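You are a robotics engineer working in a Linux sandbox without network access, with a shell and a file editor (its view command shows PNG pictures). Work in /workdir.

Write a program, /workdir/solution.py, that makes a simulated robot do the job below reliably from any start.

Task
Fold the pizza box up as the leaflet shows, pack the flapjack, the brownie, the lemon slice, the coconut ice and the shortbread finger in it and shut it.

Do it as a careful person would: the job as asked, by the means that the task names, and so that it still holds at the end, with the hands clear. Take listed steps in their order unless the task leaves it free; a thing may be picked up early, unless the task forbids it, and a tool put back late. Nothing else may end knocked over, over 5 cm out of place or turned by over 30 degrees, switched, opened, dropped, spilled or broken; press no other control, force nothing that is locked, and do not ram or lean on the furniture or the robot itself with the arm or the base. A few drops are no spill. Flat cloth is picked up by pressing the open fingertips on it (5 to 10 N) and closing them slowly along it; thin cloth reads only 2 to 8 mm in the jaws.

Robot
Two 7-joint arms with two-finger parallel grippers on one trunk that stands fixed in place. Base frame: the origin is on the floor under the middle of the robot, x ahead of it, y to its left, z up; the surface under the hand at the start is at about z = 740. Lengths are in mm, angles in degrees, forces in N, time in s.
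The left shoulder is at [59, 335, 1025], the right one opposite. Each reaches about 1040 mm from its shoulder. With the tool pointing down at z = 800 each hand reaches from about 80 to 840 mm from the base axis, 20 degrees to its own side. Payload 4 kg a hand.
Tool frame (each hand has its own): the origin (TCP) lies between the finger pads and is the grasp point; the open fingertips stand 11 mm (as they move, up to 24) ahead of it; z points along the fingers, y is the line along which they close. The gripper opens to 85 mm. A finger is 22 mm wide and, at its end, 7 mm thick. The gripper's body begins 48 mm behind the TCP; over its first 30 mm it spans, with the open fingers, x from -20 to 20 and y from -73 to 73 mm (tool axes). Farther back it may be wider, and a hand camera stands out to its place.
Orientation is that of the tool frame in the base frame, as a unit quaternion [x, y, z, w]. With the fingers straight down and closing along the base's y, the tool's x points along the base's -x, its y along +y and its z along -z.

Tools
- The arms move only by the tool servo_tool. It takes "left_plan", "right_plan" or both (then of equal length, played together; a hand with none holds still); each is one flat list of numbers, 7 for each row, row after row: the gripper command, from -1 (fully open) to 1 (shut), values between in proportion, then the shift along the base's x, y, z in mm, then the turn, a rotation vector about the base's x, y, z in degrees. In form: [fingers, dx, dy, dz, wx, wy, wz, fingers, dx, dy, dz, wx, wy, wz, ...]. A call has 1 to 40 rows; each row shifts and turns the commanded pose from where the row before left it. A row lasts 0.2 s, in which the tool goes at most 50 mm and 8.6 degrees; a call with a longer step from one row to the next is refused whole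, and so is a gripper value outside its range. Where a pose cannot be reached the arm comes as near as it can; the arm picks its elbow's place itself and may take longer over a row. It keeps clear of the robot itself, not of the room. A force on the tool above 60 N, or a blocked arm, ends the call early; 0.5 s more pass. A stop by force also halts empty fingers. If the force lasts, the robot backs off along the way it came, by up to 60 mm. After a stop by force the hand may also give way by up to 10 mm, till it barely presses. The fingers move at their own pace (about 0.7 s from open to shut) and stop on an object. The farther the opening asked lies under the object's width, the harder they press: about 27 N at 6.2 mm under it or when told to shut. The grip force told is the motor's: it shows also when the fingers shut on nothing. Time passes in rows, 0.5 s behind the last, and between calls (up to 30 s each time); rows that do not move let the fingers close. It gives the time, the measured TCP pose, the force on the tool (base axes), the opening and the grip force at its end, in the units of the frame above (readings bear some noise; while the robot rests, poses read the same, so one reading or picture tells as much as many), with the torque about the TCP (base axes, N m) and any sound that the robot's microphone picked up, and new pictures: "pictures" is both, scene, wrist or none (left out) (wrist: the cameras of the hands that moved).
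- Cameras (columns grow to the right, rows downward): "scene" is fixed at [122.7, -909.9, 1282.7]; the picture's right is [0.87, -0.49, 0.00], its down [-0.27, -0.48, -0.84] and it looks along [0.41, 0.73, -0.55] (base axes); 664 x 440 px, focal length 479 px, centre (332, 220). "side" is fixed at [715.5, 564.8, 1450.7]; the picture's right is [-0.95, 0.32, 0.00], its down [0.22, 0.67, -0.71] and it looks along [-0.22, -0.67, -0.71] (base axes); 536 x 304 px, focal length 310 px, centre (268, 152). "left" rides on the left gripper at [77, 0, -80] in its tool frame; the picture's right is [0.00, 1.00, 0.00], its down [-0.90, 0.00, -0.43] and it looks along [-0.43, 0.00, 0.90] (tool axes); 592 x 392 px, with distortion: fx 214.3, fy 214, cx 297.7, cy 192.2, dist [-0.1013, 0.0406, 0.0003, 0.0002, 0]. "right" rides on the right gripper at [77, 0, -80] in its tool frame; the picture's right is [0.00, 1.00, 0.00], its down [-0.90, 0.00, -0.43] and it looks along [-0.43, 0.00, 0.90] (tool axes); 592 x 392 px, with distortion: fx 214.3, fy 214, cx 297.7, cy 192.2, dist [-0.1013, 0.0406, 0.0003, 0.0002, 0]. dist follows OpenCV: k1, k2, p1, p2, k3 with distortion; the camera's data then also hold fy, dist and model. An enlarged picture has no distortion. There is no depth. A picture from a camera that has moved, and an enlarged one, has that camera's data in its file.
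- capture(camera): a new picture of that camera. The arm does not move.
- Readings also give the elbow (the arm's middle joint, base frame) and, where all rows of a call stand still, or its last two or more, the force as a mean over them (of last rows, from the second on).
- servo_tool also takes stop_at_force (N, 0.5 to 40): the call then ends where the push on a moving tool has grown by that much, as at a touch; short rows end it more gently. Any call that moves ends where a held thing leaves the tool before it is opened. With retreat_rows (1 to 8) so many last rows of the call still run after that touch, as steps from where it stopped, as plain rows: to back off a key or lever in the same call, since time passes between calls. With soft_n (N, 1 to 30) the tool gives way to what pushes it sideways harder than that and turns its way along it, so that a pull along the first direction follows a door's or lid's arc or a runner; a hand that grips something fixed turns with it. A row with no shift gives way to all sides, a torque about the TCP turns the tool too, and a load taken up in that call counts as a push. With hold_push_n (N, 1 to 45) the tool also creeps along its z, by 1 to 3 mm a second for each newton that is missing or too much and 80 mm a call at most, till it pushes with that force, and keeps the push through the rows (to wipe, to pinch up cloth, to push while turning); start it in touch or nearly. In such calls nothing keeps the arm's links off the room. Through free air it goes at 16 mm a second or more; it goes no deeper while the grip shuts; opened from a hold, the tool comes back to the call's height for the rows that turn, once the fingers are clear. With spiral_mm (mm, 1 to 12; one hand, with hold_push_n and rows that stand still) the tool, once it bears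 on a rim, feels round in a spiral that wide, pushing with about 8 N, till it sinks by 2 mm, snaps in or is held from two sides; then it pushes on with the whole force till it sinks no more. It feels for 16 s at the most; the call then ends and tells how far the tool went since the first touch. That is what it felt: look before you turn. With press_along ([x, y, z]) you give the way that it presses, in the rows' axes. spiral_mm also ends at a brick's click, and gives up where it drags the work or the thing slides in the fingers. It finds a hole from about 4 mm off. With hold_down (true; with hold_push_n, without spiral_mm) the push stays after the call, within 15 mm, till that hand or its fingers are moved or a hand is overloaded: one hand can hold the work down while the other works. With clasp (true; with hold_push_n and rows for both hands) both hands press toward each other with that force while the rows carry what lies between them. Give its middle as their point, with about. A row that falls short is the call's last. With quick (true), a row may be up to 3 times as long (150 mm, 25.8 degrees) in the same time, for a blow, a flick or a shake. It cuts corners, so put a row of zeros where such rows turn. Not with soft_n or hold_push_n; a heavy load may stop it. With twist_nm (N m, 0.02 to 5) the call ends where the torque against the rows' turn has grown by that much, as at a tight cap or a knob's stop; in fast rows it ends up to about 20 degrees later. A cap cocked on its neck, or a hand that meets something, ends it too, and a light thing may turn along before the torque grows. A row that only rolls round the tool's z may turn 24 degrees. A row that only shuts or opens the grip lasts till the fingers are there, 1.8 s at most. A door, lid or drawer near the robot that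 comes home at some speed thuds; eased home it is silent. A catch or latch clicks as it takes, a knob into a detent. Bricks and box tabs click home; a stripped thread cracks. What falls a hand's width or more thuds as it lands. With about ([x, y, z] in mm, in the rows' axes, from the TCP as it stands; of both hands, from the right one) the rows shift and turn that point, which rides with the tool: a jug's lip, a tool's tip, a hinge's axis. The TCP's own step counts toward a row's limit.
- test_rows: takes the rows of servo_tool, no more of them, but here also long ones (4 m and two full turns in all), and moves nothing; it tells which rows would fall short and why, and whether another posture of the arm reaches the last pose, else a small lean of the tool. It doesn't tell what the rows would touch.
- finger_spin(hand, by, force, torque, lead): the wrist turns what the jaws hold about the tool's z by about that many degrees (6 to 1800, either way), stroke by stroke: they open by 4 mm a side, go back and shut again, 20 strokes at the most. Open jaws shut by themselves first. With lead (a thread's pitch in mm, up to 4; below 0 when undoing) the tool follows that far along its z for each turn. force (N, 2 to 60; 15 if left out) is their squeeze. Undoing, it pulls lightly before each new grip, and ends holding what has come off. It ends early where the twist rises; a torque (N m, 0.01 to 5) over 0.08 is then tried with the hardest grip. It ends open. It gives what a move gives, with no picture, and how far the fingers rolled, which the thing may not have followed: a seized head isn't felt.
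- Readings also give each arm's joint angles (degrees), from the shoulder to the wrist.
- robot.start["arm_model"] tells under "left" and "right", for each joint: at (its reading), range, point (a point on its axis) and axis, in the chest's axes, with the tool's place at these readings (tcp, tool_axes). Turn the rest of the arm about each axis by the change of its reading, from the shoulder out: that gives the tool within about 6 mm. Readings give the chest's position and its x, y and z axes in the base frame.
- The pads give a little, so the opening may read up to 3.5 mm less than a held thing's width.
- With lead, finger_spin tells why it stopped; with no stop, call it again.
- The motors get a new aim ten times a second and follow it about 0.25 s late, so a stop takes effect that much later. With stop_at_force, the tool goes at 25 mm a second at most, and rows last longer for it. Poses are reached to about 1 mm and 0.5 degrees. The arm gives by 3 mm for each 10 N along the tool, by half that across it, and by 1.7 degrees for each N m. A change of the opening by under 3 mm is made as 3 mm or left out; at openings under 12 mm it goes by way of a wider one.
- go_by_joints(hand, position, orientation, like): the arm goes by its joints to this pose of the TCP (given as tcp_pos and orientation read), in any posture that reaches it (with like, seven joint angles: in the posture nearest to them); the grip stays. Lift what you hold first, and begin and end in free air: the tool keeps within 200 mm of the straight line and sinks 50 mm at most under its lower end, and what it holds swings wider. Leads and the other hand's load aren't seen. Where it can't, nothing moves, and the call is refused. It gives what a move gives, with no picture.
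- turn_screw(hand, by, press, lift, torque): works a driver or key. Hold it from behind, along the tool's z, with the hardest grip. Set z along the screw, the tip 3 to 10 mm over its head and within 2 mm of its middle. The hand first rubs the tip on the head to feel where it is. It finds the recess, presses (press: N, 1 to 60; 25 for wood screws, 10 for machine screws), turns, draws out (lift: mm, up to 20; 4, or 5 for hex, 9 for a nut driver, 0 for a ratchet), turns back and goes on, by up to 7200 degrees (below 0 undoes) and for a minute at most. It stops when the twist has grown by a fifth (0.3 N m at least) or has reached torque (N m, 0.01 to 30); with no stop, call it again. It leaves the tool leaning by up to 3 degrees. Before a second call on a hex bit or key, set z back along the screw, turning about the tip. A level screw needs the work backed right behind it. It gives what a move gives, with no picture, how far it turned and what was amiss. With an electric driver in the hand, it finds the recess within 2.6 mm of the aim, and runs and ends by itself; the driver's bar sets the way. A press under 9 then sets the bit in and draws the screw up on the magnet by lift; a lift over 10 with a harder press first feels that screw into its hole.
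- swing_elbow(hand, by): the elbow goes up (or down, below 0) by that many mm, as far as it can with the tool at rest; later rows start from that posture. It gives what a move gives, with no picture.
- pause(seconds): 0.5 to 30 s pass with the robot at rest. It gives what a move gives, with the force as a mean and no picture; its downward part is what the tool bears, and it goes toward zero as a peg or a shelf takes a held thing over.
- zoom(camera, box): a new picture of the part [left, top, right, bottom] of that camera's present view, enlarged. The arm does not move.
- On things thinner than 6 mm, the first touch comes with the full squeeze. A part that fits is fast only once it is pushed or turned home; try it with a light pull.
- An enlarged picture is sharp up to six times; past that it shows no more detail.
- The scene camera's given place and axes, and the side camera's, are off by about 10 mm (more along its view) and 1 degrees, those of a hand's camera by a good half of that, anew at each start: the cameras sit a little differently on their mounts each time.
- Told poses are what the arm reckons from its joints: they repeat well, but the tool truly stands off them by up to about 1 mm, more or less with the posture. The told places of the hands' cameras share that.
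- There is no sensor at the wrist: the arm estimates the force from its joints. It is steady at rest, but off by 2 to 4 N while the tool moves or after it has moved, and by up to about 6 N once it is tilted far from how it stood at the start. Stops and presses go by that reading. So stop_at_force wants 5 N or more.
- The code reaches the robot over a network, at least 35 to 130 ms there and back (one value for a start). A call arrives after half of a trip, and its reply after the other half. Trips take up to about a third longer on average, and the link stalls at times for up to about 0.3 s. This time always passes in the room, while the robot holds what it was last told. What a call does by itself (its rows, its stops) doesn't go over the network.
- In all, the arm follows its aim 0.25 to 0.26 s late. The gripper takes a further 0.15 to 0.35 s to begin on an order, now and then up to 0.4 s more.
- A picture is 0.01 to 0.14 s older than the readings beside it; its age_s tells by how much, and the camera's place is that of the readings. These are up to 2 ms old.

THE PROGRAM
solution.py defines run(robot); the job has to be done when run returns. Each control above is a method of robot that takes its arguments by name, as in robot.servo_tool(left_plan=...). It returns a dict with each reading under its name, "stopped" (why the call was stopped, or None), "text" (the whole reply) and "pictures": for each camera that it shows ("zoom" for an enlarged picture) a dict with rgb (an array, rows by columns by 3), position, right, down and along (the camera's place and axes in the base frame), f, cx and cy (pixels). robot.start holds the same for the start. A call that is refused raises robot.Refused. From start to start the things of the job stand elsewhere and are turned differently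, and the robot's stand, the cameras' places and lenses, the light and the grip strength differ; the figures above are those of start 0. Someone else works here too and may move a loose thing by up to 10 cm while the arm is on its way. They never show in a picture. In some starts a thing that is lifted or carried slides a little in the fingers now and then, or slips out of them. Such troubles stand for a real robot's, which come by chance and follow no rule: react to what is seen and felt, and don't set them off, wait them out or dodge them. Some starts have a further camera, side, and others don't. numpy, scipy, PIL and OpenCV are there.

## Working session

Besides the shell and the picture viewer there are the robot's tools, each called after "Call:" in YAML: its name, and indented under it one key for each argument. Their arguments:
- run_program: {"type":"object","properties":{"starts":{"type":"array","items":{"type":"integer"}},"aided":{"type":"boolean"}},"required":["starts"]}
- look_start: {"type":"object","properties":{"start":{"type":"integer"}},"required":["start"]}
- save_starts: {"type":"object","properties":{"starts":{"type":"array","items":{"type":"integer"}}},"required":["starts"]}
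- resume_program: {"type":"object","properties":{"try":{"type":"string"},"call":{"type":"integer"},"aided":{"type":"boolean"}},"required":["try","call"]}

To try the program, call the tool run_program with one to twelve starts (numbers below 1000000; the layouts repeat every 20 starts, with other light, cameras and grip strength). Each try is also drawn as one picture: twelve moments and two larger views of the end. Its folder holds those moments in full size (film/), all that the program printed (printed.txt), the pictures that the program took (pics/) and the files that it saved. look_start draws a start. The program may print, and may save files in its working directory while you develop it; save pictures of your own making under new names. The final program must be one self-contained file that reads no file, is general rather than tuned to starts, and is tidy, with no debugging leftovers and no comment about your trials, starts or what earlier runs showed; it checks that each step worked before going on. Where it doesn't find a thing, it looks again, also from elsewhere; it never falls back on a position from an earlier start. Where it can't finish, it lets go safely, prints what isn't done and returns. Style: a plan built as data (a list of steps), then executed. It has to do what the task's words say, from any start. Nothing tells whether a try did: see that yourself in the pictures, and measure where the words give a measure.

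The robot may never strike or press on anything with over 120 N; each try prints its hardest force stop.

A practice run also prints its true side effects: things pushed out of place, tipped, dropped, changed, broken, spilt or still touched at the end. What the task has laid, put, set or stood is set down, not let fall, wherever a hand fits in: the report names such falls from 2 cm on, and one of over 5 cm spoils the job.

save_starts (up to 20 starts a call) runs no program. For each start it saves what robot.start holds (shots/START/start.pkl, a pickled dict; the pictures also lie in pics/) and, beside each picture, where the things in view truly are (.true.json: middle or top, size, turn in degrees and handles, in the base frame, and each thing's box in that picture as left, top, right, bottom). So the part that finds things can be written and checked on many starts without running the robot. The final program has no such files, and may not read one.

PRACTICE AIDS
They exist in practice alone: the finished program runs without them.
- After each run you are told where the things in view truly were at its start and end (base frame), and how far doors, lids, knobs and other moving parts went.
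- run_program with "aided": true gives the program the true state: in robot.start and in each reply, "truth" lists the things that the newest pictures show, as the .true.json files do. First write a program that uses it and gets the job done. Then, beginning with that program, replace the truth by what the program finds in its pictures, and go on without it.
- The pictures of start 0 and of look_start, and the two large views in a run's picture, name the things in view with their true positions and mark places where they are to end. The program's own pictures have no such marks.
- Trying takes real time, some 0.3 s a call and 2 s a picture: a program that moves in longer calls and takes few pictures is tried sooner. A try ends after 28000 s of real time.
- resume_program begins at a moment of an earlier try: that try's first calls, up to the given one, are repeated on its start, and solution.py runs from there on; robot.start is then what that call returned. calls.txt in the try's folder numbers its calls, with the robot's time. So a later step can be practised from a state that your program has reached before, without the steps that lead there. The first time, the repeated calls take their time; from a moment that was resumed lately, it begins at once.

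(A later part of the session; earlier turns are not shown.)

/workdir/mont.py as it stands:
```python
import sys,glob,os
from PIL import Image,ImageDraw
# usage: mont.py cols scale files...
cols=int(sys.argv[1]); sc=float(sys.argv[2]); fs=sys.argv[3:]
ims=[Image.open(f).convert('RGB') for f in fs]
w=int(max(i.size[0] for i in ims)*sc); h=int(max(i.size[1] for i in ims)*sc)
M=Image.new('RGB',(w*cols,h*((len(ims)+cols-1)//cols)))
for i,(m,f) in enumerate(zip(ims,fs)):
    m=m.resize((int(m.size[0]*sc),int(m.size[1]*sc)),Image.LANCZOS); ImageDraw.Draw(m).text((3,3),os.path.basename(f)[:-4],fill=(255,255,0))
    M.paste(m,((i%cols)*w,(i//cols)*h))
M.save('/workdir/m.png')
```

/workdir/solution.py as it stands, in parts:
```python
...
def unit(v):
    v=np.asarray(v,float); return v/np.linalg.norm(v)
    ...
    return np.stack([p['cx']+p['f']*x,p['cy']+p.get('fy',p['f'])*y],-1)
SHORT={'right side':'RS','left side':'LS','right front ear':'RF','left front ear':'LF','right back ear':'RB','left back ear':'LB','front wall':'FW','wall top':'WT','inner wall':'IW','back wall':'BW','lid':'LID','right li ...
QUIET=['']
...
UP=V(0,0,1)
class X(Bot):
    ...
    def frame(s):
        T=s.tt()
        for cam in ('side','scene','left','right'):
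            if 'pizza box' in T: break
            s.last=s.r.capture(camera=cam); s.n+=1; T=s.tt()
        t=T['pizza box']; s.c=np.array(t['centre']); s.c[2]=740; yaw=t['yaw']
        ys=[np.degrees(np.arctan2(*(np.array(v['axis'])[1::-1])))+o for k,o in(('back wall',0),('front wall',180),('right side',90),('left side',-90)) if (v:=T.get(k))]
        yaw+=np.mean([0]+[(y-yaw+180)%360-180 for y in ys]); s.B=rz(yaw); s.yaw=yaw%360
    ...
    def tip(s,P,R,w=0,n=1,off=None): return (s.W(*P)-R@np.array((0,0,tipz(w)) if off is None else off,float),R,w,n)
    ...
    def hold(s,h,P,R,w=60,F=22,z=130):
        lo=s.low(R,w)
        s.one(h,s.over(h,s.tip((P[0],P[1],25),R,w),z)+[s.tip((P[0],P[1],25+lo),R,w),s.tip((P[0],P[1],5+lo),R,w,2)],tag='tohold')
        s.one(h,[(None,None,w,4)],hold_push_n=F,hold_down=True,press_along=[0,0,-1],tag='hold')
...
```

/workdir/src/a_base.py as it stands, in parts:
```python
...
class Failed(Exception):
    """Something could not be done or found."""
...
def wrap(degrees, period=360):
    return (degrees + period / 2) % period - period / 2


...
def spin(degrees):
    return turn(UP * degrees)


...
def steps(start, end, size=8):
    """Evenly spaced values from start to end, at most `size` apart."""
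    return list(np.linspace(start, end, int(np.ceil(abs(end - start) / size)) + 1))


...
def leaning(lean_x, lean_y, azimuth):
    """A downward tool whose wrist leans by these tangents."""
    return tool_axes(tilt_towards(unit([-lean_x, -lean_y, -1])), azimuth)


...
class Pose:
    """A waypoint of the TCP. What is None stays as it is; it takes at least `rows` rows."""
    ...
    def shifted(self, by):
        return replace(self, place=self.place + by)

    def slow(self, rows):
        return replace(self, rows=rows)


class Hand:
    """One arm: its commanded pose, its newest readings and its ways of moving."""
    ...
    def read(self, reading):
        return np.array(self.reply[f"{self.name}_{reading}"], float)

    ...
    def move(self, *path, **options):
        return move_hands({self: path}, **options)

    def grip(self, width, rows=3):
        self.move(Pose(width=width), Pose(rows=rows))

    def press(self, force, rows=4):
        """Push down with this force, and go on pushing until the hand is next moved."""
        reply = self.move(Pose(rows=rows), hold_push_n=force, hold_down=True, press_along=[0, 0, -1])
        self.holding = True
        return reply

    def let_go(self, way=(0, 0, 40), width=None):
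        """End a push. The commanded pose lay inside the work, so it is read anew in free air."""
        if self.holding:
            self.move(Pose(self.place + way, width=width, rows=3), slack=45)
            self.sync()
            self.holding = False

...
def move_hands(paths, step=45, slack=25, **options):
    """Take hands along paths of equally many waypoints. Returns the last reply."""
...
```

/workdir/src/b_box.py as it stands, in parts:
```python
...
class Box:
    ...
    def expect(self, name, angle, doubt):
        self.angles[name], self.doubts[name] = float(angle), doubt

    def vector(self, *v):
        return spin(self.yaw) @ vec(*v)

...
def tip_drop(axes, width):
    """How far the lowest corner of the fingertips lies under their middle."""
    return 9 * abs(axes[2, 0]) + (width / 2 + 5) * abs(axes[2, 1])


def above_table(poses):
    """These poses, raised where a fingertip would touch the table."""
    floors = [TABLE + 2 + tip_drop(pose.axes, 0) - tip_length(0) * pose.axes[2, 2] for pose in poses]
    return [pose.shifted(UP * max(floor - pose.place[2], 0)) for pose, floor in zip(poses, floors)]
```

```bash
cd /workdir && python3 mont.py 2 1 shots/12/pics/000_left.png shots/12/pics/000_right.png shots/12/pics/000_scene.png shots/4/pics/000_right.png; python3 - <<'E'
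import pickle,numpy as np
np.set_printoptions(precision=0,suppress=True,linewidth=200)
for s in range(20):
    d=pickle.load(open(f'shots/{s}/start.pkl','rb'))
    print(s,np.array(d['left_joint angles']),np.array(d['right_joint angles']),list(d['pictures']))
print(d.keys())
print([ (j['range']) for j in d['arm_model']['left']['joints']] if 'joints' in d['arm_model']['left'] else d['arm_model']['left'])
E
```

```text
0 [-10.  26. -37.  86.  16.  73. 151.] [-28.  31. -66.  83.  28.  84. 143.] ['scene', 'right', 'left', 'side']
1 [-10.  24. -35.  86.  14.  74. 154.] [-28.  32. -68.  80.  29.  88. 142.] ['scene', 'right', 'left', 'side']
2 [-12.  24. -33.  91.  13.  69. 156.] [ -1.  31. -39.  74.  19.  82. 144.] ['scene', 'right', 'left', 'side']
3 [  4.  31. -29.  78.  15.  74. 146.] [-35.  38. -78.  89.  38.  84. 134.] ['scene', 'right', 'left', 'side']
4 [ 17.  23. -22.  80.   8.  79. 141.] [  37.   37.   75.   92.  -36.   79. -138.] ['scene', 'right', 'left', 'side']
5 [  9.  18. -25.  84.   8.  79. 145.] [-23.  32. -63.  82.  29.  82. 140.] ['scene', 'right', 'left', 'side']
6 [  30.   30.   46.   86.  -22.   74. -161.] [-13.  31. -51.  80.  24.  80. 143.] ['scene', 'right', 'left', 'side']
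7 [-29.  54. -81.  78.  53.  90. 134.] [-17.  33. -55.  82.  27.  79. 141.] ['scene', 'right', 'left', 'side']
8 [ -3.  31. -40.  77.  20.  79. 144.] [-28.  32. -68.  80.  29.  87. 142.] ['scene', 'right', 'left', 'side']
9 [-23.  18. -60.  88.  16.  83. 143.] [-23.  28. -52.  92.  23.  71. 147.] ['scene', 'right', 'left', 'side']
10 [-27.  29. -60.  86.  25.  79. 145.] [  5.  35. -34.  76.  20.  75. 140.] ['scene', 'right', 'left', 'side']
11 [-12.  21. -30.  92.  11.  70. 160.] [ 16.  22. -24.  77.   9.  82. 141.] ['scene', 'right', 'left', 'side']
12 [ -5.  16. -37.  87.  10.  80. 147.] [-44.  38. -86.  91.  38.  87. 136.] ['scene', 'right', 'left', 'side']
13 [-14.  17. -31.  83.   9.  82. 163.] [  4.  34. -36.  73.  20.  79. 141.] ['scene', 'right', 'left', 'side']
14 [-26.  29. -59.  87.  25.  79. 145.] [-10.  33. -46.  85.  25.  72. 141.] ['scene', 'right', 'left', 'side']
15 [-27.  26. -58.  82.  22.  84. 149.] [-11.  32. -48.  81.  24.  77. 142.] ['scene', 'right', 'left', 'side']
16 [  2.  30. -29.  83.  15.  70. 148.] [-33.  35. -76.  85.  34.  86. 138.] ['scene', 'right', 'left', 'side']
17 [  2.  16. -29.  88.   8.  78. 148.] [  2.  34. -36.  79.  20.  73. 142.] ['scene', 'right', 'left', 'side']
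18 [  25.   27.   42.   87.  -18.   73. -161.] [ -0.  21. -41.  81.  14.  82. 140.] ['scene', 'right', 'left', 'side']
19 [ -8.  32. -44.  83.  23.  74. 142.] [-19.  33. -58.  82.  28.  80. 140.] ['scene', 'right', 'left', 'side']
dict_keys(['stopped', 'text', 'time_s', 'left_tcp_pos', 'left_orientation', 'left_ft_force', 'left_torque', 'left_width', 'left_grasp_force', 'left_joint angles', 'left_elbow', 'right_tcp_pos', 'right_orientation', 'right_ft_force', 'right_torque', 'right_width', 'right_grasp_force', 'right_joint angles', 'right_elbow', 'chest position', 'chest axes', 'pictures', 'arm_model'])
{'at': [-8.53, 32.16, -44.19, 83.38, 22.73, 73.64, 142.32], 'range': [[-175.0, 175.0], [-126.0, 126.0], [-175.0, 175.0], [2.0, 145.0], [-175.0, 175.0], [-117.0, 117.0], [-175.0, 175.0]], 'point': [[60.0, 330.0, -128.4], [59.2, 335.3, 0.0], [169.0, 358.2, 178.1], [276.7, 369.7, 358.6], [432.0, 242.5, 302.3], [512.3, 180.2, 272.4], [512.2, 180.0, 105.0]], 'axis': [[0.0, 0.0, -1.0], [-0.1483, 0.9889, 0.0], [0.5264, 0.0789, 0.8466], [0.4773, 0.7966, -0.371], [0.7596, -0.5863, -0.2816], [0.611, 0.7917, -0.0003], [-0.0001, -0.0003, -1.0]], 'slides': [False, False, False, False, False, False, False], 'tcp': [512.2, 180.0, -37.1], 'tool_axes': [[-1.0, -0.0003, 0.0001], [-0.0003, 1.0, -0.0003], [-0.0001, -0.0003, -1.0]]}
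```

View /workdir/m.png

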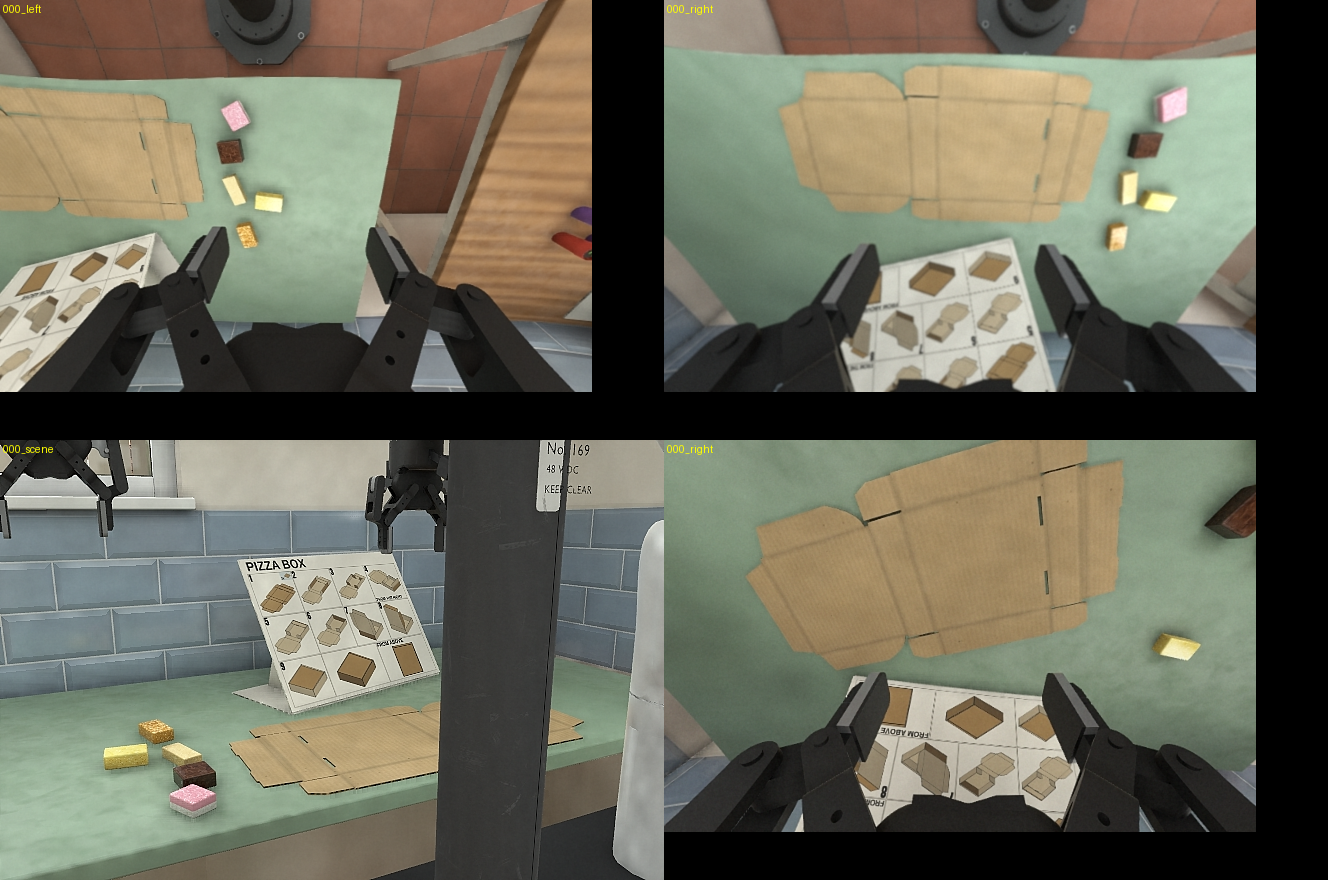

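```bash
cd /workdir && cat > dev/truths.py <<'E'
import json,glob,numpy as np
XE=[372,283,255,280,270,272,222,324,283,270,285,320,322,280,322,230,284,227,212,335]
def truth(s):
    T={}
    for f in glob.glob(f'/workdir/shots/{s}/pics/*.true.json'):
        for t in json.load(open(f))['things']: T[t['name'].replace('pizza box ','')]=t
    return T
E
python3 - <<'E'
exec(open('dev/truths.py').read())
import cv2
C=['flapjack','brownie','lemon slice','coconut ice','shortbread finger']
def rect(t):
    a=np.radians(t['yaw']);R=np.array([[np.cos(a),-np.sin(a)],[np.sin(a),np.cos(a)]]);L,W=t['size'][:2]
    P=np.array([[1,1],[-1,1],[-1,-1],[1,-1],[1,1]])*[L/2,W/2]
    P=np.concatenate([np.linspace(P[i],P[i+1],20) for i in range(4)])
    return P@R.T+t['centre'][:2]
for s in range(20):
    T=truth(s); b=T['pizza box']; R=[rect(T[c]) for c in C if c in T]
    gap=min(np.linalg.norm(R[i][:,None]-R[j][None],axis=2).min() for i in range(len(R)) for j in range(i))
    A=np.concatenate(R); near=A[A[:,0]<XE[s]+260]
    oth=[(k,t.get('centre'),t.get('yaw')) for k,t in T.items() if k not in C and 'now' not in t and k not in('pizza box','inside')]
    print(s,XE[s],b['centre'][:2],b['yaw']%360,len(R),'gap %.0f'%gap,'minY %.0f'%A[:,1].min(),'near %.0f'%(near[:,1].min() if len(near) else 999),'inset %.0f'%(A[:,0].min()-XE[s]),oth)
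E
```

```text
0 372 [543.0, -259.0] 143.0 5 gap 31 minY -4 near -4 inset 89 []
1 283 [454.0, -235.0] 165.0 5 gap 24 minY 8 near 8 inset 60 []
2 255 [432.0, -161.0] 163.0 5 gap 43 minY -4 near -4 inset 25 [('box leaflet', [770.0, -198.0, 873.0], -86.0)]
3 280 [534.0, -236.0] 166.0 5 gap 46 minY -56 near -56 inset 51 []
4 270 [472.0, -356.0] 193.0 5 gap 25 minY -58 near -58 inset 32 []
5 272 [439.0, -239.0] 154.0 5 gap 35 minY -68 near -68 inset 12 []
6 222 [360.0, -161.0] 197.0 5 gap 35 minY 29 near 67 inset 31 [('box leaflet', [698.0, -231.0, 873.0], -89.0)]
7 324 [446.0, -195.0] 170.0 5 gap 28 minY 14 near 38 inset 41 []
8 283 [421.0, -182.0] 196.0 5 gap 51 minY -39 near 28 inset 52 []
9 270 [421.0, -173.0] 192.0 5 gap 23 minY 12 near 84 inset 17 []
10 285 [458.0, -170.0] 153.0 5 gap 22 minY 18 near 136 inset 74 []
11 320 [489.0, -180.0] 148.0 5 gap 34 minY 38 near 38 inset 45 []
12 322 [480.0, -235.0] 178.0 5 gap 16 minY 15 near 15 inset 36 []
13 280 [435.0, -145.0] 177.0 5 gap 42 minY 16 near 138 inset 27 [('box leaflet', [763.0, -259.0, 873.0], -89.0)]
14 322 [538.0, -176.0] 156.0 5 gap 37 minY -1 near -1 inset 48 []
15 230 [373.0, -193.0] 172.0 5 gap 34 minY 113 near 116 inset 46 [('box leaflet', [726.0, -317.0, 873.0], -103.0)]
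16 284 [427.0, -295.0] 184.0 5 gap 69 minY -115 near 14 inset 32 []
17 227 [396.0, -184.0] 181.0 5 gap 73 minY 3 near 59 inset 49 [('box leaflet', [791.0, -171.0, 873.0], -88.0)]
18 212 [403.0, -225.0] 178.0 5 gap 39 minY 33 near 33 inset 73 [('box leaflet', [743.0, -140.0, 873.0], -96.0)]
19 335 [501.0, -216.0] 144.0 5 gap 27 minY -6 near -6 inset 16 []
```

```bash
cd /workdir
cat > src/e_job.py <<'E'


# ---------------------------------------------------------------------------------------------
# The work place
# ---------------------------------------------------------------------------------------------

@dataclass(frozen=True)
class Hold:
    """One hand pressing on a point of the box. `tool` is as for `leaning`, in the box frame."""
    hand: str
    point: tuple
    tool: tuple
    width: float
    force: float


class Job:
    """The two hands and what is known of the things on the table."""

    def __init__(self, robot):
        self.robot = robot
        self.hands = {name: Hand(robot, name) for name in SHOULDERS}
        self.left, self.right = self.hands["left"], self.hands["right"]
        self.eyes = {hand: Eye(robot, hand) for hand in self.hands.values()}
        self.box = self.edge = self.hold = None
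        self.cakes, self.packed = {}, {}

    def travel(self, hand, pose):
        """Go to a pose over the top of the box."""
        hand.travel(pose, max(self.box.top() + 70, 115))

    def lookout(self, hand, shift=(0, 0, 0)):
        """The pose from which a hand sees its half of the box."""
        if hand is self.left:
            point, lean = vec(17, -150, 250), -0.25
        else:
            point, lean = vec(17, 290 if self.hold is ON_LID else 170, 250), 0.25
        point[2] = max(point[2], self.box.top() + 50)
        return hand.within_reach(self.box.tip(point + shift, leaning(0, lean, 180), 85))

    def free_hands(self):
        return [hand for hand in self.hands.values() if not hand.holding]

    def glance(self):
        """Locate the box from where the free hands are. Tells whether it was seen."""
        return locate_box(self.box, [self.eyes[hand].view() for hand in self.free_hands()])

    def look(self):
        """Locate the box from the lookouts, or failing that from around them."""
        for shift in ((0, 0, 0), (-40, 0, 40), (50, 0, 60)):
            for hand in self.free_hands():
                self.travel(hand, self.lookout(hand, shift))
            if self.glance():
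                return
        raise Failed("the box is not to be seen")

    def take_hold(self, hold):
        """Change to this hold on the box, or to none."""
        if hold is self.hold:
            return
        if self.hold:
            self.release()
            self.look()
        if hold is None:
            return
        hand, tool = self.hands[hold.hand], leaning(*hold.tool)
        point = vec(*hold.point) + UP * (tip_drop(tool, hold.width) + 2)
        slant = -tool[:, 2] if hold is ON_LID else UP
        for _ in range(4):
            over = self.box.tip(point + 90 * slant / slant[2], tool, hold.width)
            self.travel(hand, over)
            self.glance()
            if np.linalg.norm(self.box.tip(point + 90 * slant / slant[2], tool, hold.width).place - over.place) < 10:
                break
        hand.move(self.box.tip(point + 22 * slant, tool, hold.width, 3), self.box.tip(point, tool, hold.width, 3))
        self.hold = hold
        hand.press(hold.force)

    def release(self):
        hand = self.hands[self.hold.hand]
        hand.let_go(-70 * hand.axes[:, 2] if self.hold is ON_LID else 70 * UP)
        self.hold = None

    def site(self, inset, along):
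        """The box as it would stand square to the table's edge, `inset` in from it.

        It is at y = `along`, or as near to the right of that as it gets there clear of the cakes."""
        for y in np.arange(along, along - 150, -10):
            goal = self.edge.box_at(self.box, inset, y)
            on_the_way = [self.box.between(goal, share) for share in np.linspace(0.2, 1, 9)]
            if all(box.gap(cake) >= min(15, self.box.gap(cake)) for box in on_the_way for cake in self.cakes.values()):
                return goal
        raise Failed("the cakes leave no room for the box")
E
cat > src/f_fold.py <<'E'


# ---------------------------------------------------------------------------------------------
# Folding. A crease springs back to about half of its bend, and to a little more if it is held.
# ---------------------------------------------------------------------------------------------

BY_RIGHT = Hold("right", (-10, 45, CARD), (0, 0.3, 270), 60, 32)
BY_LEFT = Hold("left", (0, -45, CARD), (0, -0.25, 90), 56, 32)
ON_FAR_CORNER = Hold("right", (-113, 168, CARD), (0, 0, 180), 60, 32)
ON_LID = Hold("left", (-5, 215, CARD), (0, -0.9, 90), 36, 30)
ON_FRONT_WALL = Hold("left", (0, -97, 52), (0, -0.6, 90), 0, 12)
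TO_SLIDE = Hold("right", (0, 60, CARD), (0, 0, 270), 85, 10)


@dataclass(frozen=True)
class Push:
    """The hand that pushes a flap up, the point of the crease where it does so, and how it leans."""
    hand: str
    crease: tuple
    length: float
    tool: tuple


PUSHES = {
    "right side": Push("left", (SIDE_X, -55), WALL, (0.4, -0.3, 170)),
    "left side": Push("right", (-SIDE_X, 55), WALL, (-0.5, 0.2, 330)),
    "right lid wing": Push("right", (WING_X, 275), WING, (0.4, 0.5, 270)),
    "left lid wing": Push("right", (-WING_X, 270), WING, (-0.5, 0.2, 270)),
    "lid flap": Push("right", (66, FLAP_Y), FLAP, (0, 0.6, 180)),
}


def slide(job, inset, along):
    """Slide the box under the holding hand to its site by the table's edge."""
    hand, box = job.hands[job.hold.hand], job.box
    goal = job.site(inset, along + job.edge.elbow_room())
    pushing = dict(hold_push_n=10, hold_down=True, press_along=[0, 0, -1])
    hand.press(10, rows=3)
    for _ in range(5):
        middle = box.point(0, 0, 0)
        shift, swing = goal.point(0, 0, 0) - middle, wrap(goal.yaw - box.yaw)
        if np.linalg.norm(shift) < 4 and abs(swing) < 1.5:
            break
        more = spin(1.1 * swing)  # the fingers slip a little on the card
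        hand.move(Pose(middle + 1.05 * shift + more @ (hand.place - middle), more @ hand.axes), step=25, **pushing)
        box.x, box.y, box.yaw = goal.x, goal.y, goal.yaw
        job.look()
    hand.press(job.hold.force, rows=3)
    return np.linalg.norm(goal.point(0, 0, 0) - box.point(0, 0, 0)) < 8 and abs(wrap(goal.yaw - box.yaw)) < 2.5


def break_far_creases(job):
    """Tip the blank up against its held far corner, so that the far flaps come to stand off the table."""
    box = job.box
    path = box.swing((-SIDE_X, -55, HINGE), (1, 0), 2 * SIDE_X + WALL, leaning(0.4, -0.3, 170),
                     [-3, *steps(0, 65, 6.5)], 28)
    job.travel(job.left, path[0].shifted(box.vector(25, 0, 0)))
    job.left.move(*path, path[-1].slow(5))
    job.left.move(*path[:2:-1], path[3].shifted(box.vector(45, 0, 0)), path[0].shifted(box.vector(35, 0, 0)))
    box.expect("left side", 18, 10)
    box.expect("left lid wing", 16, 10)


def fold_flap(job, name, peak, seconds):
    """Get a finger behind a flap, push it over to `peak` and hold it there."""
    box, push = job.box, PUSHES[name]
    hand, outward = job.hands[push.hand], PANELS[name].outward

    def swing(angles, bite):
        return box.swing((*push.crease, HINGE), outward, push.length, leaning(*push.tool), angles, bite)

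    rest = box.angles[name]
    over_the_edge = not name.startswith("left")
    start = max(rest - 20, -15 if over_the_edge else 22)
    path = swing(steps(start, peak), 0.4 * push.length if rest < 35 else 0.27 * push.length)
    path = path if over_the_edge else above_table(path)
    away = box.vector(*outward, 0)
    job.travel(hand, path[0].shifted(30 * away))
    hand.move(*path, path[-1].shifted(-6 * UP if name.endswith("side") and peak > 140 else 0).slow(2))
    job.robot.pause(seconds=seconds)
    rest = max(rest, (0.5 if seconds < 5 else 0.59) * peak)
    back = swing(steps(peak, max(rest - 25, 50)), 0.27 * push.length)
    hand.move(*back, back[-1].shifted(15 * away + 60 * UP))
    box.expect(name, rest, 15)


def fold_ears(job, end, peak, seconds):
    """Sweep the two ears at one end of the sides inwards."""
    box = job.box
    hand, tool = (job.right, leaning(0, 0.3, 270)) if end == "back" else (job.left, leaning(0, -0.2, 120))
    for side in ("left", "right"):
        name, stand = f"{side} {end} ear", box.angles[f"{side} side"]
        across, straight = vec(*PANELS[f"{side} side"].outward, 0), vec(*PANELS[name].outward, 0)
        inward = UP * cos(stand) - across * sin(stand)
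        crease = SIDE_X * across + EAR_Y * straight + 22 * (across * cos(stand) + UP * sin(stand))
        again = box.angles[name] > 45
        path = []
        for angle in steps(55, peak, 14) if again else [-60, *steps(-30, peak, 14)]:
            point = crease + 40 * (straight * cos(angle) + inward * sin(angle))
            point += 11 * (straight * sin(angle) - inward * cos(angle))
            path.append(hand.within_reach(box.tip((*point[:2], 20 if again else 15), tool), lean=True))
        job.travel(hand, path[0])
        hand.move(*path, path[-1].slow(5 * seconds))
        hand.move(*path[:-7:-1], path[-6].shifted(70 * UP))
        box.expect(name, 0.58 * peak, 15)


def raise_front_wall(job):
    """Lift the front panels where they overhang the table, and push them over towards the base."""
    box, tool = job.box, leaning(0, -0.6, 180)
    lift = box.swing((78, -WALL_Y, HINGE), (0, -1), 101, tool, [-4, *steps(0, 56, 7)], 20)
    push = [box.tip(point, tool, rows=2) for point in (
        (74, -130, 66), (72, -112, 80), (70, -98, 86), (70, -80, 84), (70, -66, 72), (70, -61, 60))]
    job.travel(job.left, lift[0].shifted(box.vector(0, -20, 0)))
    job.left.move(*lift, *push, push[-1].slow(2))
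    job.left.move(push[4], push[3], box.tip((70, -110, 88), tool, rows=2), box.tip((70, -160, 85), tool, rows=2))
    box.expect("front wall", 45, 15)
    box.expect("wall top", 35, 25)
    box.expect("inner wall", 20, 20)


def roll_inner_wall(job):
    """Roll the inner wall down with open jaws astride the wall, then press its tabs into their slots.

    The outer finger props the front wall. The inner one stays close to the wall's top, so that the
    top crease bends first, and carries no load downwards while the tabs brush over the base."""
    box, hand = job.box, job.left

    def jaws(outer, inner, rows=3):
        outer, inner = vec(0, *outer), vec(0, *inner)
        _, ahead, up = inner - outer
        return box.tip((outer + inner) / 2, leaning(0, -up / ahead, 180), np.hypot(ahead, up), rows)

    job.travel(hand, jaws((-190, 42), (-164, 73)))
    hand.move(jaws((-130, 42), (-104, 73)), jaws((-99, 40), (-73, 71)))
    for height, inner in ((22, (-73, 52)), (22, (-67, 44)), (21, (-68, 36)), (20, (-72, 30)), (18, (-76, 26)),
                          (12, (-70, 18)), (8, (-63, 10)), (9, (-73, 10)), (10, (-81, 11))):
        hand.move(jaws((-99, height), inner))
    hand.move(replace(jaws((-98, 12), (-88.5, 12), 6), width=0))
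    hand.grip(40)
    hand.move(Pose(hand.place + 70 * UP))
    tool = leaning(0, -0.2, 180)
    hand.move(box.tip((0, -93, 80), tool, rows=4), box.tip((0, -93, 56), tool, rows=2))
    clicks = hand.press(18, rows=12)["text"].count("click")
    hand.let_go()
    for name in ("front wall", "wall top", "inner wall"):
        box.expect(name, 90, 3 if clicks else 30)
    for name in ("left side", "right side", "left front ear", "right front ear"):
        box.expect(name, 90, 3 if clicks else 10)


def raise_back_wall(job):
    """Stand the back wall and the lid up by the wing that overhangs the table."""
    box = job.box
    path = box.swing((105, WALL_Y, HINGE), (0, 1), 218, leaning(0, 0.6, 180), [-2, *steps(0, 98, 6)], 22)
    job.travel(job.right, path[0].shifted(box.vector(0, 25, 0)))
    job.right.move(*path, path[-1].slow(5))
    job.right.move(*path[:3:-1], path[4].shifted(box.vector(0, 50, 0)))
    box.expect("back wall", 25, 15)
    box.expect("lid", 3, 8)


def astride_wing(box, side, angle, lid_x, wing_x, depth, off=0):
    """Open jaws with one finger on the lid's back and one on a wing's, for the lid at `angle` to the table."""
    across = vec(*PANELS[f"{side} lid wing"].outward, 0)
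    along, back = vec(0, cos(angle), sin(angle)), vec(0, sin(angle), -cos(angle))
    middle = vec(0, WALL_Y, WALL + 2) + 135 * along + off * back
    on_lid, on_wing = middle + lid_x * across + HINGE * back, middle + wing_x * across - depth * back
    closing = unit(on_wing - on_lid)
    normal = np.cross(closing, along)
    normal *= np.sign(normal @ back)
    handy = 0.15 * across + vec(0, -0.45 if side == "right" else -0.15, 1)
    share = max(normal @ handy / np.hypot(normal @ handy, along @ handy), 0.42)
    wrist = share * normal + np.sqrt(1 - share ** 2) * along
    camera = np.cross(wrist, closing)
    camera *= np.sign(camera @ normal)
    tool = np.column_stack([camera, np.cross(-wrist, camera), -wrist])
    return box.tip((on_lid + on_wing) / 2 + 11 * camera, tool, np.linalg.norm(on_wing - on_lid), 2)


def shut_lid(job):
    """Swing the lid over, and squeeze its wings in while they enter. Their spring then holds it shut."""
    box, left, right, tool = job.box, job.left, job.right, leaning(0, 0.7, 180)
    lift = above_table(box.swing((-60, WALL_Y, HINGE), (0, 1), 232, tool, [8, *steps(14, 90, 6)], 25))
    lift += box.swing((-60, WALL_Y, WALL + HINGE), (0, 1), 182, tool, steps(96, 116, 6), 35)
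    job.travel(right, lift[0].shifted(box.vector(0, 45, 0)))
    right.move(*lift)
    right.move(astride_wing(box, "left", 116, 68, 104, 12))
    left.let_go(box.vector(0, -20, 45))
    job.hold = None
    beside = astride_wing(box, "right", 116, 68, 104, 12, off=35)
    left.move(box.tip((120, -130, 150), leaning(0.2, -0.5, 60)), beside.shifted(box.vector(70, -30, 20)), beside,
              astride_wing(box, "right", 116, 68, 104, 12))
    sweep = [(117, 66, 96, 18), (118, 63, 89, 21), *((angle, 60, 84, 22) for angle in steps(120, 150, 6)),
             (154, 66, 100, 14), *((angle, 66, 102, 14) for angle in (162, 170, 176, 182, 182))]
    move_hands({left: [astride_wing(box, "right", *stage) for stage in sweep],
                right: [astride_wing(box, "left", *stage) for stage in sweep]})
    move_hands({hand: [Pose(hand.place + 80 * UP)] for hand in (left, right)})
    job.robot.pause(seconds=3)
    box.expect("back wall", 90, 10)
    box.expect("lid", 90, 20)
    for name in ("left lid wing", "right lid wing", "lid flap"):
        box.expect(name, 90, 5)
E
```

```text
(no output)
```

```bash
cd /workdir && grep -v '^\[' runs/032*/log.txt | cut -c1-250 | head -50; tail -5 runs/033*/calls.txt; cat runs/033*/printed.txt | head
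```

```text
   see box 364,-292,782/-180/25 BW=25 LW=17
  (held-thing stop)
   see box 362,-271,741/-179/0 BW=24 FL=103 RW=54
   see box 362,-272,741/-179/0 BW=91 FL=103 RW=54
   see box 362,-272,741/-179/0 BW=38
   see box 432,-202,741/178/0 BW=34
MARK 32
   see box 432,-202,741/178/0 BW=34
shortbread finger 1 29.1 0.0
shortbread finger 0 27.9 0.2
shortbread finger -1 27.6 0.9
shortbread finger -2 25.7 2.7
shortbread finger -3 24.8 3.9
 lifted 24.8 4.4 [538.0, 38.0, 834.0]
 placed 24.8 4.2
brownie 1 45.6 0.1
brownie 0 44.3 0.1
brownie -1 44.0 0.6
brownie -2 41.9 1.3
brownie -3 41.5 1.7
 lifted 41.5 1.5 [453.0, 40.0, 835.0]
 placed 41.5 1.5
flapjack 1 35.6 0.2
flapjack 0 34.4 0.0
flapjack -1 33.5 1.2
flapjack -2 31.9 1.9
flapjack -3 31.6 2.9
 lifted 31.6 2.2 [657.0, 55.0, 834.0]
 placed 31.6 2.2
coconut ice 1 37.5 0.1
coconut ice 0 36.3 0.1
coconut ice -1 35.6 1.0
coconut ice -2 34.1 0.3
coconut ice -3 33.5 1.5
 lifted 33.5 1.7 [385.0, 60.0, 834.0]
 placed 33.5 1.5
lemon slice 1 35.3 0.1
lemon slice 0 34.4 0.1
lemon slice -1 33.5 0.6
lemon slice -2 31.3 2.7
lemon slice -3 31.6 2.5
 lifted 31.6 2.2 [566.0, 110.0, 836.0]
 placed 31.6 1.7
   see box 432,-202,741/178/0 BW=34
{'flapjack': (array([-35.6,  39.6,  12. ]), -92.0, 0), 'brownie': (array([37. , 52.5, 13. ]), 88.0, 0), 'lemon slice': (array([-36.7, -33.5,  13. ]), -92.0, 0), 'coconut ice': (array([ 39. , -49.5,  13. ]), -92.0, 0), 'shortbread finger': (array([37.
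MARK 104
   see box 432,-202,741/178/0 LW=53 LID=27 FL=103 RW=54
   see box 432,-202,741/178/0 LW=53 LID=11 FL=103
   see box 432,-202,741/178/0 LW=53 LID=11 FL=103
MARK 114
228 495.9 s capture
229 516.5 s pause
230 516.6 s capture
231 516.6 s capture
232 516.7 s zoom
```

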